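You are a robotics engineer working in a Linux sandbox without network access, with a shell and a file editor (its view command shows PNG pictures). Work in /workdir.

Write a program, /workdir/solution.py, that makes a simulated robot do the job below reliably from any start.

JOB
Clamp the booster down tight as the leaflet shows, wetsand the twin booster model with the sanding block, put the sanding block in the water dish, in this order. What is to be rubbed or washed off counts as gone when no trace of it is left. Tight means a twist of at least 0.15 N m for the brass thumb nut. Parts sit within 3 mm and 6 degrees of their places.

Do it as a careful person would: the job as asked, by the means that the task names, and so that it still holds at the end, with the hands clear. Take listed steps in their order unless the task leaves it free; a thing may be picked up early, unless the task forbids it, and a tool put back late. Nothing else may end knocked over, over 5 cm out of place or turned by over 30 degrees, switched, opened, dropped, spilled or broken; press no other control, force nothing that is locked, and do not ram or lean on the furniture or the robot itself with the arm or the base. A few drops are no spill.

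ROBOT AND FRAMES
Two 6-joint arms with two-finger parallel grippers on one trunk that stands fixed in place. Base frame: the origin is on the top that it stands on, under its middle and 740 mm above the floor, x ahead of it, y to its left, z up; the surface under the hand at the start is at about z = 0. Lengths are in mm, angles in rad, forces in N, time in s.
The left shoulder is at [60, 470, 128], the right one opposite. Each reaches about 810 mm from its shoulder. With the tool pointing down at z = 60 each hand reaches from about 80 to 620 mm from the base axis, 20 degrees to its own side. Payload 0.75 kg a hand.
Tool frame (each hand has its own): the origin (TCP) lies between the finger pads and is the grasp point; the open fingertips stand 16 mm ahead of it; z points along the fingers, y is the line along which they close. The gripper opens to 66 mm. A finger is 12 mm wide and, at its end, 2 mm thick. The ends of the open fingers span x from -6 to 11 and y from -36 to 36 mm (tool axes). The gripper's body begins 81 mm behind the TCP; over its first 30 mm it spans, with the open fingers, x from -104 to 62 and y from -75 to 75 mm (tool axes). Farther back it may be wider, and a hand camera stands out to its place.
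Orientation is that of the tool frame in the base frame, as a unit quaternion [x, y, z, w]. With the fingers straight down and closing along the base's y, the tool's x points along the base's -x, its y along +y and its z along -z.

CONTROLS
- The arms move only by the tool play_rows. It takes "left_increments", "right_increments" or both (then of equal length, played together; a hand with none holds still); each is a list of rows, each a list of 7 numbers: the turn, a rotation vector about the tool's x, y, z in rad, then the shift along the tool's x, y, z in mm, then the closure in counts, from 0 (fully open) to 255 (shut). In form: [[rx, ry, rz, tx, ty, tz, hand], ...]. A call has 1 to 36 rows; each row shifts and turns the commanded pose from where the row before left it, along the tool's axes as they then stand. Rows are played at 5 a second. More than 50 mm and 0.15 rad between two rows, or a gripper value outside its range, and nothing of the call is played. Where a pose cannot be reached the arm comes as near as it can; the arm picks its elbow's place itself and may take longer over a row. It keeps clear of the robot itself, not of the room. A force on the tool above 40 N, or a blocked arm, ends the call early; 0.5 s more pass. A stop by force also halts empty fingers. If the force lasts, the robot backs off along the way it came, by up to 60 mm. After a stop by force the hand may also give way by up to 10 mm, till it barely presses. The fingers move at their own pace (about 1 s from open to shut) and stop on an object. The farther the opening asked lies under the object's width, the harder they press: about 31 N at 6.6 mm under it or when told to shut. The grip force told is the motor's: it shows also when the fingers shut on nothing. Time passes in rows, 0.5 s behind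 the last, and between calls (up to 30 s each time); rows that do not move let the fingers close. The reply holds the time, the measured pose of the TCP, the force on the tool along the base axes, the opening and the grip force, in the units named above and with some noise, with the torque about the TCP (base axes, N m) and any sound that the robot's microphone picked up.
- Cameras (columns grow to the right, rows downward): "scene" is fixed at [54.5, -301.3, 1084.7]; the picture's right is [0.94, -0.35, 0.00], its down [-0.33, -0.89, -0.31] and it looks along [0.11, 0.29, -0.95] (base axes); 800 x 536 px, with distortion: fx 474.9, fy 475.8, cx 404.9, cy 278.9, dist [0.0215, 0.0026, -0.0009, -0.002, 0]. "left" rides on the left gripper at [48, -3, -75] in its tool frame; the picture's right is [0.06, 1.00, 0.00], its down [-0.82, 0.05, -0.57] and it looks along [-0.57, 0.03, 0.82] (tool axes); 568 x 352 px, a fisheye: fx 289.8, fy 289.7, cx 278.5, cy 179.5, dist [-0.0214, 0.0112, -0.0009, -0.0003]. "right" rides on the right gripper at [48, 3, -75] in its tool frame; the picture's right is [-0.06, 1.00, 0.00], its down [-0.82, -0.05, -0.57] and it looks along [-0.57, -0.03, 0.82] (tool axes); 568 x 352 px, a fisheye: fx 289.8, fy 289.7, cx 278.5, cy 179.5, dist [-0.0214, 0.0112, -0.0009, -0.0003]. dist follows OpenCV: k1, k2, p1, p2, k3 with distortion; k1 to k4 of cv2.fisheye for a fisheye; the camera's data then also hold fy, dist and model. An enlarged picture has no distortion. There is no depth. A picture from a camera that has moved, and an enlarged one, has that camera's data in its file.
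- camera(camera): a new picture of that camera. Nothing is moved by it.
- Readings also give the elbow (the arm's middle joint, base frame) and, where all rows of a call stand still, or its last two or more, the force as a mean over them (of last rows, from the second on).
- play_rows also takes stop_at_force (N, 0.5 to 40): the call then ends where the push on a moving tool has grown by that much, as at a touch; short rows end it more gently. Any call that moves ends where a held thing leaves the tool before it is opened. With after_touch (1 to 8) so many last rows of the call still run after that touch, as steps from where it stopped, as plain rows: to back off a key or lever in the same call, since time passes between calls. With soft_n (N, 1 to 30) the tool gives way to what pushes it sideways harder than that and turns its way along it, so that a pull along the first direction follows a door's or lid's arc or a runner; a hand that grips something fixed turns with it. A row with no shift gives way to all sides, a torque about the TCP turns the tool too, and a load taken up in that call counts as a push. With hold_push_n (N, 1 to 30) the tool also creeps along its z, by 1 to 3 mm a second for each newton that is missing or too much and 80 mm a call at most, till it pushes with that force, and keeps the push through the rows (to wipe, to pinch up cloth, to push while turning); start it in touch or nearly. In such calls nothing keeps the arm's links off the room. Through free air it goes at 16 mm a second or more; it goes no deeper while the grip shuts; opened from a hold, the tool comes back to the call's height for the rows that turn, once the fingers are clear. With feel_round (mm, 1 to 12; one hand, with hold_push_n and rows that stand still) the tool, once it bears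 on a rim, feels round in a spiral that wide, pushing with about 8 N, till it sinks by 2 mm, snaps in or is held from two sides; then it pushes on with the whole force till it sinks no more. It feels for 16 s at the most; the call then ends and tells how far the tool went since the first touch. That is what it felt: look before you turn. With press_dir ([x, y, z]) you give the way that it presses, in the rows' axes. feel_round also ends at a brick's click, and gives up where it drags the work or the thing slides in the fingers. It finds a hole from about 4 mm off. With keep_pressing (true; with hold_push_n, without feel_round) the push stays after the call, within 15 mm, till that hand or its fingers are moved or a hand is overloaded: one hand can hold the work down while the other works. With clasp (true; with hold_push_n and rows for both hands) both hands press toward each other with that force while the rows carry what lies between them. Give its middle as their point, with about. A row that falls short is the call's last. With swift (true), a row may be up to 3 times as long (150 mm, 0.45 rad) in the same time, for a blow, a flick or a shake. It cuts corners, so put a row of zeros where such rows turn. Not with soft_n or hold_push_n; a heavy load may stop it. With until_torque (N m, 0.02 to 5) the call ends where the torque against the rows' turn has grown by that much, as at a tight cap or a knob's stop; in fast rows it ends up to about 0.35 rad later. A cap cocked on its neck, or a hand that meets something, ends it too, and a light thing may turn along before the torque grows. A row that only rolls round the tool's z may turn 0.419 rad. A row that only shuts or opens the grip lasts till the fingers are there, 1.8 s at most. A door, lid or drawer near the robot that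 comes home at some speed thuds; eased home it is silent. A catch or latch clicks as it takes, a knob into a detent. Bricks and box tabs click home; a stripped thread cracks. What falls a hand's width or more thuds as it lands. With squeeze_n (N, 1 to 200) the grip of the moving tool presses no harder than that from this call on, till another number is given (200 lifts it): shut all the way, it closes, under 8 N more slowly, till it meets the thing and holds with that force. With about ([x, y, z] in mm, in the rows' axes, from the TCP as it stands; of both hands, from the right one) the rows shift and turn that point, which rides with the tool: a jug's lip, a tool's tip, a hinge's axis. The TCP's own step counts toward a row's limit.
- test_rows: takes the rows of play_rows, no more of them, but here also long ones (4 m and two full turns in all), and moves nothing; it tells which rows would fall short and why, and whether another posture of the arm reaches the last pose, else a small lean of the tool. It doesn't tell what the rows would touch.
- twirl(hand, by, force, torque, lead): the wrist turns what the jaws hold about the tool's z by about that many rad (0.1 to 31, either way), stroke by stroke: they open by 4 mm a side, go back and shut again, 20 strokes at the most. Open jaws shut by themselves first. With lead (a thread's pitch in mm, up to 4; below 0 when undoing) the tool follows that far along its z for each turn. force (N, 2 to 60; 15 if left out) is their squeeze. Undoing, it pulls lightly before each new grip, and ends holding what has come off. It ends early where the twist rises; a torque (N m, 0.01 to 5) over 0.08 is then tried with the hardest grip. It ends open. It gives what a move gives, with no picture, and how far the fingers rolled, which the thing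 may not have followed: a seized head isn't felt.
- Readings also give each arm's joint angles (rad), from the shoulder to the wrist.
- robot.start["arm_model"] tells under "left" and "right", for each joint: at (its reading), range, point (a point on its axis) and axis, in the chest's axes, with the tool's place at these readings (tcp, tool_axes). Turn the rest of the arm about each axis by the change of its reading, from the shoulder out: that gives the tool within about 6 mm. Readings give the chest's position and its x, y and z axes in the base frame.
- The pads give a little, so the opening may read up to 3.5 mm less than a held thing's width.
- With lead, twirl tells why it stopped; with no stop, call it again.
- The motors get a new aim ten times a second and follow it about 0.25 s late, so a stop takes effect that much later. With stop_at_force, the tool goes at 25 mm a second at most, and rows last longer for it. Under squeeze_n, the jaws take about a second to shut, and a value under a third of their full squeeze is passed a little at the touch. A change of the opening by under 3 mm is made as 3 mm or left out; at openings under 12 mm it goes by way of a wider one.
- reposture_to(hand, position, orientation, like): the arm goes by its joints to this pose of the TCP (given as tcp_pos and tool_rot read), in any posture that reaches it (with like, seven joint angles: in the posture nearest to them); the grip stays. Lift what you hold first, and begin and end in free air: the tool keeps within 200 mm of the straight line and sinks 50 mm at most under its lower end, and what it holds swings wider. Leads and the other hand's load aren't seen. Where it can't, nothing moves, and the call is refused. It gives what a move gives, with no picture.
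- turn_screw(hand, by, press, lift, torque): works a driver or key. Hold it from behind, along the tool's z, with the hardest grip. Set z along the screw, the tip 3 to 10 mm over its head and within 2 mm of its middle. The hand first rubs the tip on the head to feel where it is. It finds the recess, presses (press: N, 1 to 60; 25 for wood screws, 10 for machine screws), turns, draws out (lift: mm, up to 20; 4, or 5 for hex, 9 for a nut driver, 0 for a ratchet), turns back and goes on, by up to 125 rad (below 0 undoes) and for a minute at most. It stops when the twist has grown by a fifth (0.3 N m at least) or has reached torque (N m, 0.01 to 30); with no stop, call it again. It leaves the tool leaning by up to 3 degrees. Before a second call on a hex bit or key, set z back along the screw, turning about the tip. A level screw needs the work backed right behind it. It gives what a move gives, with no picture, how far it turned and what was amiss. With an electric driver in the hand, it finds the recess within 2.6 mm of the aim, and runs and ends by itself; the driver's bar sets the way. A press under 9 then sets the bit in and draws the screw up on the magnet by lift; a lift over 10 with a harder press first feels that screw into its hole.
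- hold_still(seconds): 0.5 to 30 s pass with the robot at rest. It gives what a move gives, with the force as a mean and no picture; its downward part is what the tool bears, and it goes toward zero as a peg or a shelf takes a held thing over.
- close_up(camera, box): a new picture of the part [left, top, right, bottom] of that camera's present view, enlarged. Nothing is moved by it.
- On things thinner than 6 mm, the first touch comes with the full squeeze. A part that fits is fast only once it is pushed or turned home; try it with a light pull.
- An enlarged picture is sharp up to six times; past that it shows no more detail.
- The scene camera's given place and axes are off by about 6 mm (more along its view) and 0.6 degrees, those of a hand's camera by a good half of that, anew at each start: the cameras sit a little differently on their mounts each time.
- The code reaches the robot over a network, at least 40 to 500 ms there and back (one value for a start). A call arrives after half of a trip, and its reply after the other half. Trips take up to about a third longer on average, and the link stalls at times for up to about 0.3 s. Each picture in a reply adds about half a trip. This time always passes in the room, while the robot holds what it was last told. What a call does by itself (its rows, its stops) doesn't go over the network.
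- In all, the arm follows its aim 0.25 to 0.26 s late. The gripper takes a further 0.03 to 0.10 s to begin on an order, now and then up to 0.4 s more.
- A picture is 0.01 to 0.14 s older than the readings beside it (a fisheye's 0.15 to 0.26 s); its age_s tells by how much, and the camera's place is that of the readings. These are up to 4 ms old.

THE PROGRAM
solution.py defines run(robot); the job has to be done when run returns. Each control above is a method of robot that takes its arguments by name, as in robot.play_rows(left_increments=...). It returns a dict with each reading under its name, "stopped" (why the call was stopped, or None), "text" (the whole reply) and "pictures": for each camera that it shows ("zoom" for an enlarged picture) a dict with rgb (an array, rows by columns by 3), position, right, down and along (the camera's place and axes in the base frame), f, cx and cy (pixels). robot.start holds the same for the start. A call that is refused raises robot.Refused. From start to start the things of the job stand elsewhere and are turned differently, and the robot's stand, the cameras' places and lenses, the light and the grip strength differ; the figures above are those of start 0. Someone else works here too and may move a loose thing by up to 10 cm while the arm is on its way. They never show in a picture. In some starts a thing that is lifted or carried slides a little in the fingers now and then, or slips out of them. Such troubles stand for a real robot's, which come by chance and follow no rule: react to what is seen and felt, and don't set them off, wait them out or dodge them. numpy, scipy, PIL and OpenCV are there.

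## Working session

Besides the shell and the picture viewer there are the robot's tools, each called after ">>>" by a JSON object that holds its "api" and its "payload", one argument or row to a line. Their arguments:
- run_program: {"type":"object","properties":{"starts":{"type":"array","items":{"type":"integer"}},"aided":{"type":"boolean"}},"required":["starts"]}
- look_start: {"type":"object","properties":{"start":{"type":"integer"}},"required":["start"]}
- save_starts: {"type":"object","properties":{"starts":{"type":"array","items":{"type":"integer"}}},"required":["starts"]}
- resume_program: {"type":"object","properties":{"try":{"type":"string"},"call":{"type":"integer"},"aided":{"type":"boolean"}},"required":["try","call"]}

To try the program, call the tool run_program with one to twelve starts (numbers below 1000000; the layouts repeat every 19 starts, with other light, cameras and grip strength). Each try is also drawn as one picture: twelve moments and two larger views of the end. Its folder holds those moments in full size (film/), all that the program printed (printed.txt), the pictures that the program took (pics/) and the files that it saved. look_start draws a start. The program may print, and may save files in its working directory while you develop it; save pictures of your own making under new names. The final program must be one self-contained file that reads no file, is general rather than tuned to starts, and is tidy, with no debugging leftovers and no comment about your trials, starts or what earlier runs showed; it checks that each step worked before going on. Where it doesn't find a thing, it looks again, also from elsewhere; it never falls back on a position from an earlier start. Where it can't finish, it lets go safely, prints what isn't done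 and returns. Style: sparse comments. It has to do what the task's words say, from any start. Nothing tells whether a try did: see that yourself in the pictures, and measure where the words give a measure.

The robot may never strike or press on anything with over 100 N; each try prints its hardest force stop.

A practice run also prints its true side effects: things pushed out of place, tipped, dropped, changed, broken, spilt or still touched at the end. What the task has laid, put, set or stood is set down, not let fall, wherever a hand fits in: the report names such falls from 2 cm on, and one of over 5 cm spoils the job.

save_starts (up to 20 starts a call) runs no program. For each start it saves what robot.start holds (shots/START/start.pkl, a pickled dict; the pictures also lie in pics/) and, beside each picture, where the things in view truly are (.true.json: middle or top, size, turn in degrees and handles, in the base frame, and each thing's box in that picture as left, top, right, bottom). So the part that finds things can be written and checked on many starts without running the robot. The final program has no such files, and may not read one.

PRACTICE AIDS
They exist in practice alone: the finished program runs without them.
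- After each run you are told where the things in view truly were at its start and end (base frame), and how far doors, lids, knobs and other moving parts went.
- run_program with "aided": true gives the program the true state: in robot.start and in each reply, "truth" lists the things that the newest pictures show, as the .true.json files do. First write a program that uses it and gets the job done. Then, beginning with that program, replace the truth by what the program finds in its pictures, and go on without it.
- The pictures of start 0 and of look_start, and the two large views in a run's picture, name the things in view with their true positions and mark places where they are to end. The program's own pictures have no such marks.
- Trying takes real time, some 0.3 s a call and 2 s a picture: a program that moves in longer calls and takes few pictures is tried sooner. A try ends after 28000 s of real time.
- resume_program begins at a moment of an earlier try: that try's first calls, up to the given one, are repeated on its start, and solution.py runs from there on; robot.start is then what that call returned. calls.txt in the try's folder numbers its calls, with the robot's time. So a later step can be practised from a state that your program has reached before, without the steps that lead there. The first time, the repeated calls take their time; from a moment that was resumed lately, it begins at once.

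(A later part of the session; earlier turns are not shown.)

```bash
cd /workdir && cat src/g_world.py
```

```text
# ---------------------------------------------------------------- what stands where

COUNTS = {"plate": 1, "booster": 1, "dish": 1, "saddle": 3, "block": 1, "nut": 2, "bar": 2}


class Thing:
    """doubt: how far off its place may be, in mm. seat: its pose on the plate. rest: a measured pose."""

    def __init__(self, kind, T, doubt=12.0):
        self.kind, self.shape, self.T, self.doubt = kind, SHAPES[kind], T, doubt
        self.seat, self.rest = None, None
        self.turned, self.twists = 0.0, []

    @property
    def centre(self):
        return apply(self.T, self.shape.centre)

    @property
    def across(self):
        """Which of its axes lie about level."""
        return np.arange(3) != np.abs(self.T[2, :3]).argmax()

    def outline(self, grow=0.0):
        return apply(self.T, list(itertools.product(*zip(self.shape.lo - grow * self.across, self.shape.hi + grow * self.across))))

    def beside(self, P):
        """How far the points lie outside its footprint, negative inside."""
        out = (np.abs(apply(inv(self.T), P) - self.shape.centre) - self.shape.hi + self.shape.centre)[..., self.across]
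        return norm(np.maximum(out, 0)) + np.minimum(out.max(-1), 0)


ROBOT = Shape().lathe([(55, 0, 0), (55, 30, 0)]).lathe([(28, 0, 0), (28, 900, 0)])
for side in (-1, 1):
    ROBOT.lathe([(105, 0, 0), (105, 14, 0)], shift(60, side * 470)).lathe([(65, 0, 0), (65, 150, 0)], shift(60, side * 470))
ROBOT.done()


class World:
    def __init__(self):
        self.things, self.board = [], None

    def all(self, kind):
        return [thing for thing in self.things if thing.kind == kind]

    @property
    def plate(self):
        return self.all("plate")[0]

    def missing(self, *kinds):
        return sum(COUNTS[kind] - len(self.all(kind)) for kind in kinds or COUNTS)

    def put(self, thing, T, doubt):
        thing.T, thing.doubt = T, doubt
        for other in self.things:
            if thing.kind == "plate" and other.seat is not None:
                other.T, other.doubt = T @ other.seat, doubt

    def ground(self, P):
        height = np.where(self.board.beside(P) < 0, BOARD_TOP, 0.0)
        for plate in self.all("plate"):
            height = np.where(plate.beside(P) < 0, BOARD_TOP + PLATE_TOP, height)
        for dish in self.all("dish"):
            height = np.where(norm((P - dish.centre)[..., :2]) < 45, dish.T[2, 3] + DISH_FLOOR, height)
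        return height

    def before_leaflet(self, P):
        """Distance from the leaflet, which leans away behind the board."""
        return (self.board.outline()[:, 0].max() + 8 + 0.7 * P[:, 2] - P[:, 0]) * 0.82

    def clearance(self, T, gap, skip=()):
        """The least distance between a hand at T and everything else, up to 20 mm."""
        points, fingers = apply(T, hand_points(round(gap))), finger_shape(round(gap))
        least = min(20.0, ROBOT.distance(points).min(), self.before_leaflet(points).min(), 630 - np.abs(points[:, 1]).max())
        for thing in self.things:
            near = points[thing.beside(points) < 20]
            if len(near) and thing not in skip:
                corners = apply(inv(T) @ thing.T, thing.shape.points)
                least = min(least, thing.shape.distance(apply(inv(thing.T), near)).min(), BODY.distance(corners).min(),
                            fingers.distance(apply(inv(FINGERS), corners)).min())
        return least

    def ceiling(self, P):
        """The height from which points may travel freely."""
        if self.missing():
            return np.full(len(P), 125.0)
        over_plate = np.clip(150 - 0.7 * self.plate.beside(P), 68, 120)
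        return np.maximum(over_plate, P[:, 2] + (15 - self.before_leaflet(P)) / 0.57)

    def room_for(self, thing, T):
        """Whether the thing would stand level and free at T."""
        sides = (np.linspace(a, b, int((b - a) / 14) + 2) for a, b in zip(thing.shape.lo, thing.shape.hi))
        P = apply(T, np.stack(np.meshgrid(*sides), -1).reshape(-1, 3))
        edge = self.board.beside(P)
        if edge.max() > -8 and edge.min() < 12 or min(ROBOT.distance(P).min(), self.before_leaflet(P).min()) < 15:
            return False
        return all(other.beside(P).min() > 12 + min(other.doubt, 15) for other in self.things if other is not thing)


# ---------------------------------------------------------------- grasps

class Grasp:
    """A tool pose in a thing's frame, with the fingertips at `tips`, leaning by pitch between the pads."""

    def __init__(self, tips, across, width, pitch=0.0, cost=0.0, down=-EZ, play=8.0, aside=0.0):
        self.width, self.opening, self.pitch = width, width + 2 * play, pitch
        self.cost, self.upright = cost + abs(pitch) / 12, down[2] < 0
        level = pose(tips, np.column_stack([np.cross(across, down), across, down]))
        self.T = level @ shift(aside, 0, -5) @ turn(EY, pitch * DEG) @ shift(z=-11) @ inv(FINGERS)


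def grasps_for(kind):
    """Grasps from above for each way in which the thing can lie."""
    signs, holds = (1, -1), []

    def add(tips, across, width, **options):
        holds.extend(Grasp(tips, s * across, width, pitch, **options) for s in signs for pitch in (0, 10, -10, 20, -20, 32, -32))

    if kind in ("saddle", "bar"):
        tips, middle, height = (5.0, 10.5, 21) if kind == "saddle" else (14.5, 17, 10)
        for y, z, cost in [(0, tips, 0), (14, min(tips, 9), 3), (-14, min(tips, 9), 3), (28, 5, 5), (-28, 5, 5)]:
            add((0, y, z), EX, 14, cost=cost)
        add((0, 0, 17), EX, 14, down=EZ)
        for s in signs:
            add((3 * s, 0, middle), EZ, height, down=s * EX)
    elif kind == "nut":
        for way in (rot(EZ * a * DEG) @ EY for a in range(0, 180, 30)):
            add((0, 0, 5), way, 26, aside=3.2)
            add((0, 0, 13), way, 26, down=EZ)
        for s in signs:
            add((7 * s, 0, 8), EZ, 16, down=s * EX)
    elif kind == "booster":
        for x, y in itertools.product((-19, 19, -35, 35), (-TUBE_Y, TUBE_Y)):
            add((x, y, 6), EY, 30, cost=abs(x) / 15, play=4.5)
    else:
        add((0, 0, 9), EY, 28)
        add((0, 0, 17), EX, 44, down=EZ)
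        for s in signs:
            add((0, 6 * s, 12), EX, 44, down=s * EY)
            add((-8 * s, 0, 12), EZ, 24, down=s * EX)
    return holds


GRASPS = {kind: grasps_for(kind) for kind in ("saddle", "bar", "nut", "booster", "block")}



# ---------------------------------------------------------------- finding things

TINTS = {"saddle": ((-0.5, -0.5), 0.3), "bar": ((0.35, 0.33), 0.33), "nut": ((0.37, 0.82), 0.25), "block": ((0.28, 0.7), 0.25)}


def rests_of(kind):
    """The ways in which a thing can lie, upright first, with its middle above the origin."""
    shape = SHAPES[kind]
    rolls = [(EY, 0), (EY, 90), (EY, -90), (EY, 180), (EX, 90), (EX, -90)][:6 if kind == "block" else 4 if kind in TINTS else 1]
    poses = [turn(axis, roll * DEG) @ pose(-shape.centre) for axis, roll in rolls]
    return [moved(T, -apply(T, shape.points)[:, 2].min() * EZ) for T in poses]


RESTS = {kind: rests_of(kind) for kind in SHAPES}
BLOCK_SKIN = np.array([p for p in itertools.product((-22, -18, -9, 0, 9, 18, 22), (-13.6, -10, -3, 3, 10, 13.6), (0, 2, 9, 15, 21, 23.9))
                       if (abs(p[0]) > 20) + (abs(p[1]) > 12) + (abs(p[2] - 12) > 11) == 1])


def level(thing):
    """The level frame under a thing, from which RESTS give its poses."""
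    axis = thing.T[:3, 1] if abs(thing.T[2, 1]) < 0.7 else np.cross(EZ, thing.T[:3, 0])
    lowest = apply(thing.T, thing.shape.points)[:, 2].min()
    return pose((*thing.centre[:2], lowest), rot(EZ * np.arctan2(-axis[0], axis[1])))


def lying(thing):
    """The level pose that is most like the thing's own."""
    return min((level(thing) @ rest for rest in RESTS[thing.kind]), key=lambda T: norm(T[2, :3] - thing.T[2, :3]))


def leanings(thing, board):
    """Poses of a thing that lies across the board's edge."""
    edge = board.beside(thing.outline())
    if edge.min() > 8 or edge.max() < -8 or thing.kind == "plate":
        return []
    out = unit(np.array([board.beside(thing.centre + e) - board.beside(thing.centre - e) for e in np.eye(3)]))
    most = min(np.arctan(2 * BOARD_TOP / np.ptp(thing.outline() @ out)), 22 * DEG)
    return [pose(thing.centre, rot(np.cross(EZ, out) * most * k) @ lying(thing)[:3, :3]) @ pose(-thing.shape.centre) for k in (0.55, 1)]


def paper_miss(view, T):
    """How badly the block's yellow body and black paper match the picture at T."""
    P = BLOCK_SKIN[~SHAPES["block"].hides(BLOCK_SKIN, apply(inv(T), view.T[:3, 3]))]
    yellow, paper = tones(sample(view.smooth, view.pixels(apply(T, P))[None]))[0, :, 2] > 0.42, P[:, 2] < 4
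    return (~yellow & ~paper).sum() / ((~paper).sum() + 30) + (yellow & paper).sum() / (paper.sum() + 6)


def tube_tops(booster, xs, angles):
    """Points on top of the two tubes, by tube, angle and x."""
    x, angle = np.meshgrid(xs, angles)
    return apply(booster, [np.stack([x, y + TUBE_R * np.sin(angle), TUBE_R * (1 + np.cos(angle))], -1) for y in (TUBE_Y, -TUBE_Y)])


def unrolled(view, tops):
    """The log brightness at such points, and which of them are in sight."""
    uv, grey = view.pixels(tops), view.rgb.mean(2).astype(np.float32)
    seen = view.inside(uv) & ~view.hidden(tops.reshape(-1, 3)).reshape(tops.shape[:-1])
    return np.log([sample(grey, strip) + 10 for strip in uv]), seen


def by_seams(view, booster, ways=(1, -1)):
    """The booster's pose slid along its axis, and turned end for end if need be, till its seams match the picture."""
    xs, slides = np.arange(-104, 104, 0.2), np.arange(-18, 18, 0.2)
    tops = tube_tops(booster, xs, np.linspace(-0.6, 0.6, 15))
    strips, seen = unrolled(view, tops)
    lines = np.median(ndimage.gaussian_filter1d(strips, 2, order=2) * seen, axis=1)
    power = ndimage.gaussian_filter1d(lines ** 2, 5) + 3e-8
    clarity = np.log(power / ndimage.median_filter(power, (1, 120))).clip(0, 4) - 1
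    clarity = (clarity * seen.mean(1) * (unit(view.T[:3, 3] - tops[:, 7]) @ booster[:3, 2]).clip(0)).sum(0)
    clarity = ndimage.gaussian_filter1d(clarity, 4)
    scores = np.array([np.interp(slides[:, None] + way * SEAMS, xs, clarity).sum(1) - (slides / 14) ** 2 + way / 2 for way in ways])
    i, k = np.unravel_index(scores.argmax(), scores.shape)
    dbg('seams', ways[i], slides[k].round(1), scores.max().round(1), 'next', np.where((np.abs(slides - slides[k]) < 4) & (np.arange(len(ways)) == i)[:, None], -9, scores).max().round(1))  #dbg
    return booster @ shift(slides[k]) @ turn(EZ, np.arccos(ways[i])) if scores.max() > 2 else booster


def locate(view, thing, board=None):
    """The best fit of the thing near where it is thought to be. Given the board, also in other ways of lying."""
    doubt = thing.doubt + 2
    prior = belief((10, 10, min(doubt, 6)), (5, 5, 6)) if thing.rest is None else belief((10, 10, 1.5), (0.25, 0.25, 6))

    def match(T):
        round_about = thing.kind in ("nut", "dish") and abs(T[2, 2]) > 0.7
        degrees = 0 if round_about else 90 if thing.kind in ("nut", "block") and T is not thing.T else min(doubt / 2, 9)
        starts = sweep(view, thing.shape, turned(T, degrees, 4 if thing.kind in TINTS else 2), doubt)
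        return best_fit(view, thing.shape, starts, prior, thing.rest) if starts else Fit(T)

    def merit(fit):
        return fit.score - (0.6 * paper_miss(view, fit.T) if thing.kind == "block" else 0)

    best = match(thing.T)
    if board and merit(best) < 0.78:
        others = [level(thing) @ rest for rest in RESTS[thing.kind]]
        fits = [match(T) for T in others if T[2, :3] @ thing.T[2, :3] < 0.7] + [match(T) for T in leanings(thing, board)]
        best = max([best] + fits, key=lambda fit: merit(fit) + 0.08 * (fit.T[2, 2] > 0.7) + 0.04 * (fit is best))
    return best


def grounded(view, thing, T, height):
    """T slid along the line of sight till the thing's lowest point is at that height."""
    ray = T[:3, 3] - view.T[:3, 3]
    return moved(T, ray * (height - apply(T, thing.shape.points)[:, 2].min()) / ray[2])


def laid_flat(view, thing, height):
    return grounded(view, thing, pose(thing.centre, lying(thing)[:3, :3]) @ pose(-thing.shape.centre), height)


def tint_map(view, kind, grey):
    if kind not in TINTS:
        return np.zeros(view.rgb.shape[:2], np.float32)
    tint, spread = TINTS[kind]
    like = np.exp(-0.5 * (norm(tones(view.smooth)[..., 1:] - grey - tint) / spread) ** 2)
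    return cv2.GaussianBlur(like.astype(np.float32), (0, 0), 6 * view.f[0] / view.T[2, 3])


def find_board(view):
    starts = [T for z in (0, -12, 12) for T in turned(shift(z=z) @ turn(EZ, np.pi / 2), 10, 1)]
    board = Thing("board", scan(view, SHAPES["board"], starts, 6.0, tint_map(view, "board", 0), 1)[0], 8.0)
    fit = best_fit(view, board.shape, [board.T], belief(10, (1, 1, 3)))
    dbg('board', fmt(fit.T), round(fit.score, 2))  #dbg
    board.T = pose(grounded(view, board, pose(fit.T[:3, 3]), 0)[:3, 3], rot(EZ * heading(fit.T)))
    return board if fit.score > 0.28 else None


def find_all(view, world, kind, count):
    """Up to so many things of the kind that the world does not hold yet, each with the score of its fit."""
    grid = np.stack(np.meshgrid(np.linspace(-380, 380, 40), np.linspace(-140, 140, 15), BOARD_TOP), -1).reshape(1, -1, 3)
    uv = view.pixels(apply(world.board.T, grid))
    grey = np.median(np.vstack([tones(sample(view.smooth, uv))[view.inside(uv)], np.zeros(3)]), axis=0)[1:]
    tint = tint_map(view, kind, grey)
    degrees, step = {"plate": (2, 4.0), "booster": (2.5, 4.0), "nut": (360, 2.0), "dish": (360, 3.0)}.get(kind, (4, 1.7))
    starts = [shift(z=6) @ turn(EZ, a * DEG) for a in np.arange(0, 360 if kind == "booster" else 180, degrees)]
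    others = [other for other in world.things if not (other.kind in ("plate", "dish") and kind in TINTS)]

    def free(P):
        return np.min([world.before_leaflet(P), ROBOT.distance(P)] + [other.beside(P) - 3 for other in others], axis=0) > 2

    pixels = np.stack(np.mgrid[:tint.shape[0]:6, :tint.shape[1]:6][::-1], -1)
    bonus = (0.1 if kind == "bar" else 0.4) * tint[::6, ::6] + free(view.under(pixels.reshape(-1, 2), 15.0)).reshape(pixels.shape[:2])
    found = []
    for T in scan(view, SHAPES[kind], starts, step, bonus, count + (4 if kind in TINTS else 2)):
        thing = Thing(kind, T, 6.0)
        thing.T[2, 3] = world.ground(thing.outline()).mean()
        fit = locate(view, thing, world.board)
        thing.T = grounded(view, thing, fit.T, max(world.ground(thing.outline(-3)).mean() - 1, 0))
        thing.doubt = 11 / unit(view.T[:3, 3] - thing.centre)[2]
        colour = sample(tint, view.pixels(np.vstack([thing.centre, thing.outline(-4)]))[None]).mean() if kind in TINTS else 0.5
        dbg('  candidate', kind, fmt(fit.T), round(fit.score, 2), round(fit.worst, 2), round(fit.sight, 2), round(float(colour), 2))  #dbg
        ray = unit(thing.centre - view.T[:3, 3])
        known = any(norm(np.cross(other.centre - thing.centre, ray)) < 15 for other in world.all(kind))
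        if fit.score > 0.5 and fit.worst > 0.3 and fit.sight > 0.3 and colour > 0.15 and free(thing.centre[None]) and not known:
            found.append((fit.score + fit.worst + 0.3 * colour, fit.score, thing))
    things = []
    for _, score, thing in sorted(found, key=lambda item: -item[0]):
        if all(other.beside(thing.centre) > 3 for other, _ in things):
            things.append((thing, score))
    return things[:count]
```

```bash
cd /workdir && cat src/h_cell.py
```

```text
# ---------------------------------------------------------------- moving about and looking

LOST = 110.0


class Cell:
    """Both hands in the world that they know."""

    def __init__(self, robot):
        self.robot, self.world = robot, World()
        self.hands = [Hand(robot, "left"), Hand(robot, "right")]
        self.scene_lens, self.scene_shift = View(robot.start["pictures"]["scene"]), np.zeros(3)
        self.side_view = self.scene_lens.T[2, 2] > -0.82
        self.calibrated = False

    def raised(self, hand, q):
        """The joint readings next to q that keep the hand and its load over all things and off the camera pole."""
        T = hand.chain.forward(q + hand.error)
        points = hand_points(round(hand.gap))
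        if hand.load:
            points = np.vstack([points, apply(hand.hold, hand.load.shape.points)])
        points = apply(T, points)
        lift = max((self.world.ceiling(points) - points[:, 2]).max(), 0)
        pushes = np.arange(0, 150, 5)[:, None] * unit(T[:3, 3] * [1, 1, 0])
        push = next((push for push in pushes if norm((points + push)[:, :2]).min() > 45), pushes[-1])
        if not lift and not push.any():
            return q
        higher = hand.joints(hand.lifted(moved(T, push), lift), 1, 0)
        if higher is None or np.abs(higher - q).max() > 1.0:
            return q + np.array([0, -1, 0, 0, 0, 0]) * lift / norm(T[:2, 3] - hand.chain.shoulder[:2])
        return higher

    def travel(self, hand, goal):
        """Up, across and down to the goal."""
        end = hand.joints(goal)
        if end is None:
            raise Mishap(f"the {hand.side} arm does not reach there")
        way = offset(goal, hand.T)
        if norm(way[:3]) < 30 and np.abs(end - hand.q).max() < 0.4:
            return hand.move(goal)
        hand.move(hand.chain.forward(self.raised(hand, hand.q) + hand.error), 25)
        hand.resync()
        if max(abs(hand.q[0]), abs(end[0])) > 110 * DEG:
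            self.swing(hand, hand.joints(self.folded(hand, 65)))
        self.swing(hand, self.raised(hand, end))
        hand.move(goal, 20)

    def swing(self, hand, top):
        for count in range(1, 120):
            ends = [hand.chain.forward(q) for q in np.linspace(hand.q, top, count + 1)[[0, 1, -2, -1]]]
            steps = np.array([offset(*ends[:2]), offset(*ends[2:])])
            if norm(steps[:, :3]).max() < 28 and norm(steps[:, 3:]).max() < 0.12:
                break
        if not hand.follow([self.raised(hand, q) for q in np.linspace(hand.q, top, count + 1)[1:]]):
            raise Mishap(f"the {hand.side} arm was stopped on its way")

    def folded(self, hand, degrees, reach=220, height=198):
        """The arm folded in, and swung inward by so many degrees."""
        R = rot(-hand.sign * degrees * DEG * EZ)
        return pose(hand.chain.shoulder * [1, 1, 0] + R @ (reach, 0, height), R @ DOWN)

    def park(self, hand, *where):
        if norm(offset(self.folded(hand, *where), hand.T)[:3]) > 30:
            self.travel(hand, self.folded(hand, *where))

    def other(self, hand):
        return self.hands[hand is self.hands[0]]

    def use(self, hand):
        """Gets the other hand out of this one's way."""
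        if self.other(hand).T[0, 3] > -50:
            self.park(self.other(hand), 0)
        return hand

    def scene_close_up(self, low, high):
        view = enlarged(self.robot, "scene", low, high)
        view.T = moved(view.T, self.scene_shift)
        return view

    def clear_the_view(self, degrees):
        """Parks both arms. For a camera at the side, the elbows are lowest with the arms stretched ahead."""
        for hand in self.hands:
            self.park(hand, *((0, 450) if self.side_view else (degrees,)))

    def scene_views(self):
        for degrees in (0,) if self.side_view else (135, 0):
            self.clear_the_view(degrees)
            yield mosaic(self.scene_lens, self.scene_close_up)

    def hand_views(self):
        """Each hand looks out over the top from several sides, and once back toward its shoulder."""
        for where, spin in (((50, 130, 300), 0), ((45, 460, 260), 160), ((10, 130, 300), 0), ((85, 130, 300), 0)):
            for hand in self.hands:
                self.use(hand).open(FULL_OPENING)
                self.travel(hand, self.folded(hand, *where) @ turn(EZ, hand.sign * spin * DEG))
                yield mosaic(hand.lens_at(hand.T), hand.close_up)

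    def search(self, kinds, views):
        """Goes through the views till all things of these kinds are found. Faint or far ones count only at the end."""
        world, unsure = self.world, []
        for view in views:
            world.board = world.board or find_board(view)
            for kind in filter(world.missing, kinds if world.board else []):
                for thing, score in find_all(view, world, kind, world.missing(kind)):
                    if score > 0.6 and thing.doubt < 20:
                        world.things.append(thing)
                    else:
                        unsure.append((score, thing))
            dbg('survey', len(unsure), [(t.kind, t.centre.round().tolist(), round(float(t.T[2, 2]), 2)) for t in world.things])  #dbg
            if not world.missing(*kinds):
                return True
        for _, thing in sorted(unsure, key=lambda item: -item[0]):
            if world.missing(thing.kind) and all(other.beside(thing.centre) > thing.doubt / 2 for other in world.all(thing.kind)):
                world.things.append(thing)
        return not world.missing(*kinds)

    def find_plate(self):
        """Looks at the plate till a view confirms its place."""
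        plate = self.world.plate
        hand = self.use(self.hands[int(plate.centre[1] < 0)])
        hand.open(FULL_OPENING)
        for goal in self.viewpoints(hand, plate.centre, 3):
            self.travel(hand, goal)
            with contextlib.suppress(Mishap):
                if norm(self.observe(hand, plate)[:2]) < 4:
                    return

    def survey(self, afresh, close):
        """Finds what is lost or, afresh, all loose things; if close, then first with the hands' cameras."""
        plate = self.world.plate
        if plate.doubt > 20 or afresh:
            self.find_plate()
        self.world.things = [thing for thing in self.world.things
                             if thing is plate or thing.seat is not None or not (afresh or thing.doubt == LOST)]
        views = [self.scene_views(), self.hand_views()][::-1 if close or self.side_view else 1]
        if self.world.missing() and not self.search(COUNTS, itertools.chain(*views)):
            raise Mishap("not all things are found")

    def blockers(self, view, thing):
        near = [other for other in self.world.things if other is not thing and other.kind != "plate"
                and other.doubt < 6 and norm(other.centre - thing.centre) < 200]
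        fingers = [(finger_shape(round(hand.gap)), thing.T @ inv(hand.hold) @ FINGERS, 1.5) for hand in self.hands if hand.load is thing]
        return view.blockers[:1] + fingers + [(other.shape, other.T, 1.0) for other in near]

    def find(self, view, thing):
        view.blockers = self.blockers(view, thing)
        loose = thing.seat is None and thing.kind != "plate" and all(hand.load is not thing for hand in self.hands)
        fit = locate(view, thing, self.world.board if loose else None)
        if thing.kind == "booster":
            fit.T = by_seams(view, fit.T)
        dbg_fit(view, thing, fit)  #dbg
        return fit

    def observe(self, hand, thing, view=None):
        """Finds the thing with the hand's camera, and tells how far it is from where it was thought to be."""
        view = view or hand.look(thing.outline(thing.doubt))
        fit, before = self.find(view, thing), thing.T
        if fit.score < 0.42 or fit.sight < 0.04:
            thing.doubt = LOST
            raise Mishap(f"the {thing.kind} is not where it was seen")
        self.world.put(thing, fit.T, 3.0)
        ground = self.world.ground(thing.outline(3))
        if thing.kind in GRASPS and np.ptp(ground) == 0 and level(thing)[2, 3] < ground[0] + 8:
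            if slope(lying(thing)[:3, :3] @ thing.T[2, :3]) > 5 * DEG:
                flat = laid_flat(view, thing, ground[0])
                again = best_fit(view, thing.shape, [flat], belief((10, 10, 1.5), (0.5, 0.5, 6)), flat)
                thing.T = again.T if again.score > fit.score - 0.15 else fit.T
            if slope(lying(thing)[:3, :3] @ thing.T[2, :3]) < 5 * DEG:
                thing.T = laid_flat(view, thing, np.clip(level(thing)[2, 3], ground[0], ground[0] + 1.5))
        return offset(thing.T, before)

    def check_hold(self, hand, view=None):
        """Finds how the load sits between the fingers."""
        thing = hand.load
        thing.T = hand.T @ hand.hold
        if abs(hand.gap - hand.grasp.width) > 4.5:
            raise Mishap(f"the {thing.kind} is not in the fingers")
        view = view or hand.look(thing.outline(4))
        view.blockers = view.blockers[:1]
        axes, guess = view.tool[:3, :3], view.tool @ hand.hold
        prior = belief((4, 0.6, 4), (4 if thing.kind == "booster" else 0.7, 6, 0.7), axes)
        starts = [nudged(guess, np.r_[axes @ (x, 0, z), 0, 0, 0]) for x, z in ((0, 0), (3, 0), (-3, 0), (0, 3), (0, -3))]
        fit = best_fit(view, thing.shape, starts, prior, view.tool @ inv(hand.grasp.T))
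        if thing.kind == "booster":
            fit.T = by_seams(view, fit.T, ways=[1])
        dbg_fit(view, thing, fit, 'hold', offset(inv(view.tool) @ fit.T, inv(hand.grasp.T)) * [1, 1, 1, 57, 57, 57])  #dbg
        if fit.score < 0.4:
            raise Mishap(f"the {thing.kind} sits askew in the fingers")
        hand.hold, thing.T = inv(view.tool) @ fit.T, fit.T

    def viewpoints(self, hand, point, count):
        """Poses from which the hand's camera sees the point, as unlike each other as can be."""
        found = []
        for bearing, back, height, aside in itertools.product(range(0, 360, 30), range(30, 400, 70), (145, 210), (-20, 20)):
            R = rot(EZ * bearing * DEG)
            T = pose(point * [1, 1, 0] + R @ (-back, 0, height), R @ rot(EZ * aside * DEG) @ DOWN)
            q = hand.joints(T, 20, 0.2)
            if q is not None and self.world.clearance(T, FULL_OPENING) >= 20:
                found.append((back + height, np.r_[T[:3, 3], 70 * q[5]], T))
        nearest = min(item[0] for item in found)
        found = sorted((item for item in found if item[0] <= nearest + 150), key=lambda item: item[0])
        chosen = found[:1]
        while len(chosen) < count:
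            chosen.append(max(found, key=lambda item: min(norm(item[1] - other[1]) for other in chosen)))
        return [item[2] for item in chosen[:1] + sorted(chosen[1:], key=lambda item: item[1][3])]

    def calibrate(self, hand, sightings):
        """Looks at the plate and the fingertips from several sides, and finds the arm's and the camera's errors."""
        plate, tips = self.world.plate, []
        for goal in self.viewpoints(hand, plate.centre, 5):
            self.travel(hand, goal)
            plate.doubt = 14.0 if tips else LOST if self.side_view and not sightings else 34.0
            ends = apply(hand.T @ FINGERS, [(-8, -42, 20), (12, 42, -5)])
            view = hand.look(np.vstack([plate.outline(plate.doubt / 2), ends]))
            fit = self.find(view, plate)
            if fit.score < 0.5 or fit.sight < 0.3:
                continue
            sightings.append((hand, view.q, inv(view.T) @ fit.T, fit.info))
            view.T, view.blockers = MOUNTS[hand.side], []
            starts = [shift(x, 0, z) for x in (-1, 3, 7) for z in (-3, 0, 3)]
            tips.append(best_fit(view, finger_shape(round(hand.gap), 30), starts, belief(4, 0.05)).T[:3, 3])
            hand.tips = np.median(tips, axis=0)
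            self.adjust(sightings)
        dbg('tips', np.array(tips).round(1).tolist())  #dbg
        if len(tips) < 3:
            raise Mishap(f"the {hand.side} camera does not find the plate")

    def get_bearings(self):
        """Finds the plate, calibrates both arms on it, and by that the scene camera."""
        world, sightings = self.world, []
        world.things, world.board = [], None
        from_afar = self.search(["plate"], self.scene_views())
        if not from_afar and not self.search(["plate"], self.hand_views()):
            raise Mishap("the plate is not found")
        seen = world.plate.centre
        for hand in self.hands[::-1]:
            self.calibrate(self.use(hand), sightings)
        self.scene_shift = (world.plate.centre - seen) * [1, 1, 0] * from_afar
        world.plate.rest, world.board.T = world.plate.T, moved(world.board.T, self.scene_shift)
        self.calibrated = True

    def adjust(self, sightings):
        """The joint errors, camera turns and plate pose that agree best with all sightings."""
        hands = [hand for hand in self.hands if any(hand is item[0] for item in sightings)]
        plate = self.world.plate
        level = pose((*plate.T[:2, 3], BOARD_TOP), rot(EZ * heading(plate.T)))
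        spread = np.r_[15, 15, 1, np.array([0.5, 0.5, 3] + [0.7, 0.5, 0.5, 2, 2, 4, 0.4, 0.4, 0.4] * len(hands)) * DEG]
        noise = np.linalg.inv(belief(0.5, 0.2))
        weights = [np.linalg.cholesky(np.linalg.inv(np.linalg.inv(item[3]) + noise)).T for item in sightings]

        def misses(x):
            for hand, own in zip(hands, (x * spread)[6:].reshape(-1, 9)):
                hand.error = own[:6]
                hand.mount = FINGERS @ pose(R=rot(own[6:])) @ pose(-hand.tips) @ MOUNTS[hand.side]
            plate.T = nudged(level, (x * spread)[:6])
            return np.concatenate([x] + [W @ offset(hand.chain.forward(q + hand.error) @ hand.mount @ seen, plate.T)
                                         for (hand, q, seen, _), W in zip(sightings, weights)])

        left = misses(least_squares(misses, np.zeros(len(spread)), loss="soft_l1", f_scale=2, max_nfev=15).x)
        plate.doubt = 3.0
        dbg('adjust', hands[-1].error / DEG, 'plate', fmt(plate.T), 'rms', left[len(spread):].std().round(2))  #dbg
```

```bash
cd /workdir && cat src/i_handling.py src/j_job.py
```

```text
# ---------------------------------------------------------------- taking, carrying and setting down

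HALF_TURN = turn(EZ, np.pi)


class Handler(Cell):
    def reach_cost(self, hand, T, grasp, above):
        """What speaks against holding a thing at T and coming from so high above; inf if it cannot be done."""
        tool = T @ grasp.T
        slack = hand.chain.slack(moved(tool, above * EZ))
        return grasp.cost + max(30 - slack, 0) / 8 if slack > 7 and slope(-tool[:3, 2]) < 37 * DEG else np.inf

    def pose_cost(self, hand, thing, T, grasp, above, opening):
        tool, cost = T @ grasp.T, self.reach_cost(hand, T, grasp, above)
        joints = [hand.joints(moved(tool, h * EZ), 7, 0.1) for h in (0, above)] if cost < np.inf else [None]
        if any(q is None for q in joints) or np.abs(joints[0] - joints[1]).max() > 1.0:
            return np.inf
        if norm(np.linspace(hand.chain.shoulder, apply(tool, hand.chain.wrist), 30)[:, :2]).min() < 75:
            return np.inf
        room = min(self.world.clearance(moved(tool, h * EZ), opening, [thing]) for h in (0, 12))
        return cost + max(9 - room, 0) / 2 + max(abs(joints[0][5]) - 2.4, 0) if room > 2 else np.inf

    def holds(self, thing, poses, above, straight=False):
        """All ways to hold the thing at each of the poses, as {(hand, grasp): cost}."""
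        costs = {(hand, grasp): max(self.pose_cost(hand, thing, T, grasp, above, grasp.opening) for T in poses)
                 for hand in self.hands for grasp in GRASPS[thing.kind] if not (straight and grasp.pitch)}
        return {way: cost for way, cost in costs.items() if cost < np.inf}

    def spot_between(self, thing, givers, takers):
        """A free level place where one of the givers can set the thing down and one of the takers can take it."""
        turns = [0] if thing.kind == "nut" else range(0, 360, 15)
        spots = []
        for x, y, angle in itertools.product(range(100, 480, 20), range(-300, 301, 20), turns):
            T = pose((x, y, 0), rot(EZ * angle * DEG))
            T[2, 3] = self.world.ground(T[:3, 3])
            cost = sum(min(base + self.reach_cost(hand, T, grasp, 25) for (hand, grasp), base in ways[:12])
                       for ways in (givers, takers))
            if cost < np.inf:
                spots.append((cost + norm(T[:3, 3] - thing.T[:3, 3]) / 400, T))
        for _, T in sorted(spots, key=lambda item: item[0]):
            if self.world.room_for(thing, T):
                best = [next((way for way, _ in ways[:12] if self.pose_cost(way[0], thing, T, way[1], 25, way[1].opening + 6) < np.inf), None)
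                        for ways in (givers, takers)]
                if all(best):
                    return (*best[0], T)
        raise Mishap(f"there is no place to hand the {thing.kind} over")

    def grip(self, hand, thing, grasp):
        """Shuts the fingers on the thing. False where it turns out to lie so that the grasp cannot be had."""
        self.use(hand).open(grasp.opening)
        for _ in range(3):
            self.travel(hand, hand.lifted(thing.T @ grasp.T, 55))
            change = self.observe(hand, thing)
            if norm(change[3:]) > 2 or self.pose_cost(hand, thing, thing.T, grasp, 20, grasp.opening) == np.inf:
                return False
            if norm(change[:3]) < 12:
                break
        hand.move(moved(thing.T @ grasp.T, 30 * EZ))
        if norm(self.observe(hand, thing)[3:]) > 2 or self.reach_cost(hand, thing.T, grasp, 0) == np.inf:
            return False
        fingers = apply(thing.T @ grasp.T, hand_points(round(grasp.opening)))
        over_board = fingers[self.world.board.beside(fingers) < 8, 2].min(initial=np.inf) - BOARD_TOP
        goal = moved(thing.T @ grasp.T, max(2.5 - over_board, 0) * EZ)
        hand.move(moved(goal, 20 * EZ), 5)
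        hand.settle(moved(goal, 20 * EZ), 1.0)
        if not hand.go_on(moved(goal, 2 * EZ), 4, stop_at_force=12):
            raise Mishap(f"the fingers met something beside the {thing.kind}")
        for _ in range(2):
            if hand.T[2, 3] > goal[2, 3] + 1.5:
                hand.go_on(moved(hand.T, (goal[2, 3] + 0.8 - hand.T[2, 3]) * EZ), 2)
        hand.shut()
        dbg('shut', hand.gap, hand.reply[hand.side + '_grip_force'], offset(hand.T, goal)[:3])  #dbg
        hand.grasp, hand.hold = grasp, inv(goal) @ thing.T
        return True

    def pick(self, hand, thing, grasp):
        if not self.grip(hand, thing, grasp):
            return False
        hand.load = thing
        hand.move(moved(hand.T, 20 * EZ), 7)
        hand.move(hand.lifted(hand.T, 30))
        self.check_hold(hand)
        return True

    def height_over(self, hand, T):
        return (inv(T) @ hand.T @ hand.hold)[2, 3]

    def release(self, hand, rise):
        here = hand.T
        if hand.load:
            hand.load.T, hand.load.doubt = here @ hand.hold, 4.0
        hand.open(hand.grasp.opening)
        hand.load = None
        dbg('opened', offset(hand.T, here)[:3])  #dbg
        hand.resync()
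        dbg('resynced', offset(hand.T, here)[:3])  #dbg
        for height in (8, rise):
            hand.move(moved(here, height * EZ), 2 + height / 6)
            dbg('rose', offset(hand.T, moved(here, height * EZ))[:3])  #dbg

    def set_down(self, hand, T):
        hand.load.seat = None
        self.travel(hand, moved(T @ inv(hand.hold), 22 * EZ))
        with contextlib.suppress(Mishap):
            self.check_hold(hand)
        hand.move(moved(T @ inv(hand.hold), 6 * EZ), 5)
        hand.press(3, 10)
        dbg('set down, above by', self.height_over(hand, T))  #dbg
        self.release(hand, 22)

    def meeting(self, thing, givers):
        """One of the givers, the other hand's upright grasp, and a pose in mid-air where both can hold the thing."""
        pairs = []
        for ((giver, first), cost), second in itertools.product(givers, (g for g in GRASPS[thing.kind] if g.upright)):
            room = hands_apart(first.T, first.opening, second.T, second.opening)
            if room > 3 and -0.75 < first.T[:3, 2] @ second.T[:3, 2]:
                pairs.append((cost + second.cost + max(14 - room, 0), giver, first, second))
        spots = np.array(list(itertools.product((260, 320), range(-120, 121, 60), (185,))))
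        spots = spots[np.argsort(-self.world.plate.beside(spots))]
        for _, giver, first, second in sorted(pairs, key=lambda item: item[0]):
            up, out = unit(-first.T[:3, 2] - second.T[:3, 2]), giver.sign * unit(second.T[:3, 2] - first.T[:3, 2])
            for spot, angle in itertools.product(spots, (0, 20, -20)):
                T = pose(spot, rot(EZ * angle * DEG) @ [np.cross(out, up), out, up]) @ pose(-thing.shape.centre)
                ways = [(hand, T @ grasp.T @ shift(z=-back)) for back in (0, 100)
                        for hand, grasp in ((giver, first), (self.other(giver), second))]
                joints = [hand.joints(tool, 30, 0.3) for hand, tool in ways]
                if all(q is not None and abs(q[3]) < 1.6 for q in joints) and all(
                        self.world.clearance(tool, FULL_OPENING, [thing]) > 15 for _, tool in ways):
                    dbg('meeting', thing.kind, giver.side, first.pitch, second.pitch, second.T[:3, 3], round(_, 1), spot, angle, np.array(joints).round(1).tolist())  #dbg
                    return giver, first, second, T
        raise Mishap(f"the hands cannot turn the {thing.kind} upright")

    def turn_upright(self, thing, givers):
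        """One hand holds the thing up, the other takes it by its top and sets it down."""
        giver, first, second, T = self.meeting(thing, givers)
        if not self.pick(giver, thing, first):
            return
        taker = self.other(giver)
        taker.open(second.opening)
        self.travel(giver, T @ first.T)
        self.check_hold(giver)
        thing.doubt = 10.0
        self.travel(taker, thing.T @ second.T @ shift(z=-100))
        try:
            for back in (55, 32):
                taker.move(thing.T @ second.T @ shift(z=-back), 10)
                self.observe(taker, thing)
            for back in (16, 0):
                taker.move(thing.T @ second.T @ shift(z=-back), 3, stop_at_force=15)
                dbg('taker', offset(taker.T, thing.T @ second.T @ shift(z=-back)) * [1, 1, 1, 57, 57, 57])  #dbg
            taker.shut()
            dbg('taken', taker.gap, taker.force, giver.gap, giver.force)  #dbg
            if abs(taker.gap - second.width) > 4.5:
                raise Mishap(f"the {thing.kind} was not handed over")
            giver.load, taker.load, taker.grasp, taker.hold = None, thing, second, inv(second.T)
        finally:
            hand, grasp = (taker, second) if giver.load else (giver, first)
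            hand.open(grasp.opening)
            hand.move(hand.T @ shift(z=-100), 8)
            self.park(hand, 0)
        self.check_hold(taker)
        self.put_aside(taker)

    def preview(self, hand, T):
        """The empty hand finds the plate from where its load is going to hide it."""
        self.use(hand).open(FULL_OPENING)
        self.travel(hand, T)
        self.observe(hand, self.world.plate)

    def fetch(self, thing, targets, above):
        """Takes the thing so that it can go to all poses of one of the targets, handing it over if need be."""
        ends = [self.holds(thing, poses, above, thing.kind == "nut") for poses in targets]
        for _ in range(6):
            starts = self.holds(thing, [thing.T], 20)
            direct = [(starts[way] + cost, way, i) for i, end in enumerate(ends) for way, cost in end.items() if way in starts]
            takers = sorted((item for end in ends for item in end.items()), key=lambda item: item[1])
            givers = sorted(starts.items(), key=lambda item: item[1])
            if not takers or not givers:
                break
            if direct:
                _, (hand, grasp), i = min(direct, key=lambda item: item[0])
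                dbg('direct', thing.kind, hand.side, grasp.pitch, _)  #dbg
                if thing.kind == "booster":
                    self.preview(hand, moved(targets[i][0] @ grasp.T, above * EZ))
                if self.pick(hand, thing, grasp):
                    return hand, i
            elif thing.T[2, 2] < 0.7:
                self.turn_upright(thing, givers)
            else:
                hand, grasp, T = self.spot_between(thing, givers, takers)
                dbg('via', thing.kind, hand.side, grasp.pitch, fmt(T))  #dbg
                if self.pick(hand, thing, grasp):
                    self.set_down(hand, T)
        raise Mishap(f"no hand can bring the {thing.kind} to its place")

    def put_aside(self, hand):
        """Sets the load down at the nearest free place."""
        thing, grasp = hand.load, hand.grasp
        rest = min(RESTS[thing.kind], key=lambda T: (T @ grasp.T)[2, 2])
        spots = [pose((x, y, 0), rot(EZ * a * DEG)) @ rest
                 for x, y, a in itertools.product(range(110, 480, 25), range(-400, 401, 25), range(0, 360, 45))]
        here = hand.T @ hand.hold
        for T in sorted(spots, key=lambda T: norm(offset(T, here) * [1, 1, 0, 40, 40, 40])):
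            T = moved(T, self.world.ground(T[:3, 3]) * EZ)
            if self.world.room_for(thing, T) and self.pose_cost(hand, thing, T, grasp, 25, grasp.opening + 6) < grasp.cost + 2:
                return self.set_down(hand, T)
        raise Mishap(f"there is no place to put the {thing.kind} down")

    def free_hands(self):
        """Gets both hands empty and up into free air. A hand that is low over the plate may have shifted it."""
        for hand in self.hands:
            hand.send(hand.rows_to(hand.aim))
            for plate in self.world.all("plate"):
                if plate.beside(hand.T[:3, 3]) < 20 and hand.T[2, 3] < 135:
                    plate.doubt = max(plate.doubt, 35.0)
            if hand.load and hand.gap < hand.grasp.width - 9:
                hand.load.doubt, hand.load = LOST, None
            if not hand.load and hand.closure == 255:
                hand.open(hand.gap + 12)
            hand.move(hand.chain.forward(self.raised(hand, hand.q) + hand.error), 8, free=False)
        for hand in self.hands:
            if hand.load:
                self.put_aside(hand)


# ---------------------------------------------------------------- the job

SEATS = [("saddle", shift(x, 0, SADDLE_SEAT), PIN_TIP if x == 0 else STUD_TIP) for x in (0, -STUD_X, STUD_X)]
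SEATS += [("booster", shift(z=BOOSTER_SEAT), 50.0)]
SEATS += [("bar", shift(x, 0, BAR_SEAT), STUD_TIP - 12) for x in (-STUD_X, STUD_X)]
SEATS += [("nut", shift(x, 0, NUT_SEAT), STUD_TIP) for x in (-STUD_X, STUD_X)]
SEATED = {"saddle": (4.3, 4.3), "booster": (6, 7.5), "bar": (5, 7), "nut": (9.5, 13)}
ROLL = 2.4
TIGHT = 0.195
TWIST_PER_RAD = 0.1


def present_twist(nut):
    """The nut's last three twists, each carried on to its present turn, as a mean."""
    turned, twists = np.array([(0, 0)] * 3 + nut.twists)[-3:].T
    return np.mean(twists + TWIST_PER_RAD * np.minimum(nut.turned - turned, 0.6))


class Job(Handler):
    def sight(self, hand, seat):
        """Finds the plate and the load in one picture."""
        plate = self.world.plate
        hand.load.T = hand.T @ hand.hold
        around = apply(plate.T @ shift(*seat[:2, 3]), list(itertools.product((-75, 75), (-60, 60), (PLATE_TOP,))))
        view = hand.look(np.vstack([around, hand.load.outline()]))
        self.check_hold(hand, view)
        self.observe(hand, plate, view)

    def over(self, hand, seat, height):
        """The tool pose that holds the load over its seat, its underside that high on the plate."""
        return self.world.plate.T @ shift(z=height - seat[2, 3]) @ seat @ inv(hand.hold)

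    def line_up(self, hand, seat, entry):
        """Brings the load just over the place where it enters. If it slips from here on, it may fall into its seat."""
        if hand.load.kind == "booster":
            self.travel(hand, self.over(hand, seat, STUD_TIP + 12))
            hand.load.seat = seat
            self.check_hold(hand)
            hand.settle(self.over(hand, seat, STUD_TIP + 4), 0.8)
            if not hand.go_on(self.over(hand, seat, entry + 6), 5, stop_at_force=10):
                raise Mishap("the booster does not pass the studs")
        else:
            self.travel(hand, self.over(hand, seat, entry + 14))
            hand.load.seat = seat
            self.sight(hand, seat)
            hand.move(self.over(hand, seat, entry + 6), 5)
            self.sight(hand, seat)
        hand.settle(self.over(hand, seat, entry + 3), 0.5)

    def press_home(self, hand, seat):
        """Presses the load down and, unless it is the brittle booster, feels for the way in if it stays high."""
        home, down, kind = self.world.plate.T @ seat, -self.world.plate.T[:3, 2], hand.load.kind
        force, feeling = (3, {}) if kind == "booster" else (5, {"feel_round": 4})
        for number, options in enumerate(({}, {}, feeling, {}, feeling)):
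            hand.press(force, 0 if options else self.height_over(hand, home), down, **options)
            dbg('pressed', offset(hand.T @ hand.hold, home) * [1, 1, 1, 57, 57, 57])  #dbg
            if self.height_over(hand, home) < SEATED[kind][number > 1]:
                return
        raise Mishap(f"the {kind} does not go down to its seat")

    def look_at_seat(self, hand, thing, turns=(0,)):
        """The fit of the thing on or over its seat, and whether it is in its place."""
        plate = self.world.plate
        thing.T = plate.T @ thing.seat
        view = hand.look(thing.outline(6 if len(turns) == 1 else 30))
        view.blockers = self.blockers(view, thing) + [(plate.shape, plate.T, 0.5)]
        starts = [thing.T @ shift(x, y, z) for x, y in ((0, 0), (2, 0), (-2, 0), (0, 2), (0, -2)) for z in (0, 6)]
        fit = best_fit(view, thing.shape, starts, belief((2, 2, 3), 1), thing.T)
        if len(turns) > 1 and fit.score < 0.6:
            starts = sweep(view, thing.shape, [thing.T @ shift(z=z) @ turn(EZ, a * DEG) for a in turns for z in (0, 7, 14)], 5)
            fit = max(fit, best_fit(view, thing.shape, starts or [thing.T], belief(3, 6)), key=lambda fit: fit.score)
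        miss = offset(inv(plate.T) @ fit.T, thing.seat)
        dbg_fit(view, thing, fit, 'seat', miss * [1, 1, 1, 57, 57, 57])  #dbg
        near = norm(miss[:2]) < 5 and (thing.kind == "nut" or miss[2] < SEATED[thing.kind][1] + 1.5 and norm(miss[3:]) < 6 * DEG)
        return fit, near and fit.score > (0.35 if thing.kind == "nut" else 0.45)

    def sits(self, thing, hand=None):
        """Whether the thing is in its place, in doubt seen from several sides. If it is not, it counts as loose."""
        if hand and self.look_at_seat(hand, thing)[1]:
            return True
        point, fits = (self.world.plate.T @ thing.seat)[:3, 3], []
        hand = self.use(hand or self.hands[int(point[1] < 0)])
        for goal in self.viewpoints(hand, point, 3):
            self.travel(hand, goal)
            with contextlib.suppress(Mishap):
                self.observe(hand, self.world.plate)
            fit, good = self.look_at_seat(hand, thing, range(-90, 90, 5))
            if good:
                return True
            fits.append(fit)
        best = max(fits, key=lambda fit: fit.score)
        thing.seat, thing.T = None, best.T
        if best.score < 0.55:
            raise Mishap(f"the {thing.kind} is not in its place")
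        return False

    def stroke_nut(self, hand, nut, angle, **options):
        """Rolls the wrist by up to that angle, after taking a new grip if it is near its end."""
        way = np.sign(angle)
        if way * hand.rolled > ROLL - 0.3:
            hand.open(hand.grasp.opening - 4)
            hand.roll(-way * ROLL - hand.rolled)
            drop = hand.T[2, 3] - (self.world.plate.T @ nut.seat @ hand.grasp.T)[2, 3] - 2
            if abs(drop) > 1:
                hand.go_on(moved(hand.T, -0.7 * drop * EZ), 3)
            hand.shut()
        if abs(hand.gap - hand.grasp.width) > 3:
            raise Mishap("the nut is not between the fingers")
        if nut.turned < 4 and way > 0:
            options.update(hand.pressing(2, -EZ))
        before = hand.rolled
        done = hand.roll(way * min(abs(angle), ROLL - way * before), **options)
        nut.turned += hand.rolled - before
        dbg('nut', round(nut.turned, 1), 'at', hand.T[:3, 3], 'f', hand.force, 'twist %.2f' % hand.twist(), hand.gap)  #dbg
        return done

    def tighten(self, hand, nut):
        """Turns the nut down, in smaller steps as its twist rises. If it jams at the start, it is backed off."""
        idle, last = [0.04], nut.turned + 64
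        for _ in range(70):
            snug = max((twist for _, twist in nut.twists[-3:]), default=0) > 0.085
            step = 0.3 if snug else np.clip(34 - nut.turned, 1, 2 * ROLL)
            stopped = not self.stroke_nut(hand, nut, step, until_torque=0.3) and "torque" in (hand.reply["stopped"] or "")
            if nut.turned > 27:
                nut.twists.append((nut.turned, hand.twist() - np.median(idle)))
                dbg('twist', round(present_twist(nut), 3))  #dbg
                if stopped or present_twist(nut) > TIGHT:
                    return
            elif stopped or hand.twist() > TIGHT + 0.08:
                while nut.turned > -2 and self.stroke_nut(hand, nut, -2 * ROLL):
                    pass
            else:
                idle.append(hand.twist())
            if nut.turned > last:
                break
        raise Mishap("the nut does not get tight")

    def bring(self, kind, seat, entry):
        """Puts the nearest loose thing of the kind on the seat, and gives it and the hand that still grips it."""
        thing = min((t for t in self.world.all(kind) if t.seat is None), key=lambda t: norm(t.centre - self.world.plate.centre))
        seats = [seat, seat @ HALF_TURN]
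        hand, i = self.fetch(thing, [[self.world.plate.T @ s] for s in seats], STUD_TIP + 14 - seat[2, 3])
        self.line_up(hand, seats[i], entry)
        self.press_home(hand, seats[i])
        return thing, hand

    def grip_again(self, nut):
        nut.T, nut.doubt = self.world.plate.T @ shift(z=3) @ nut.seat, 8.0
        ways = self.holds(nut, [nut.T], 20, straight=True)
        hand, grasp = min(ways, key=ways.get)
        if not self.grip(hand, nut, grasp):
            raise Mishap("no hand reaches the nut on its stud")
        return hand

    def fit(self, kind, seat, entry):
        """Fits a thing on the seat, going on from where an earlier attempt has left it."""
        thing = next((t for t in self.world.all(kind) if t.seat is not None and norm(offset(t.seat, seat)[:3]) < 1), None)
        there = thing and (thing.turned > 4 or self.sits(thing))
        if kind == "nut":
            thing, hand = (thing, self.grip_again(thing)) if there else self.bring(kind, seat, entry)
            hand.load = None
            self.tighten(hand, thing)
            return self.release(hand, 45)
        for _ in range(3):
            if there:
                return
            thing, hand = self.bring(kind, seat, entry)
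            self.release(hand, 45)
            there = self.sits(thing, hand)
        if not there:
            raise Mishap(f"the {kind} does not stay in its place")
```

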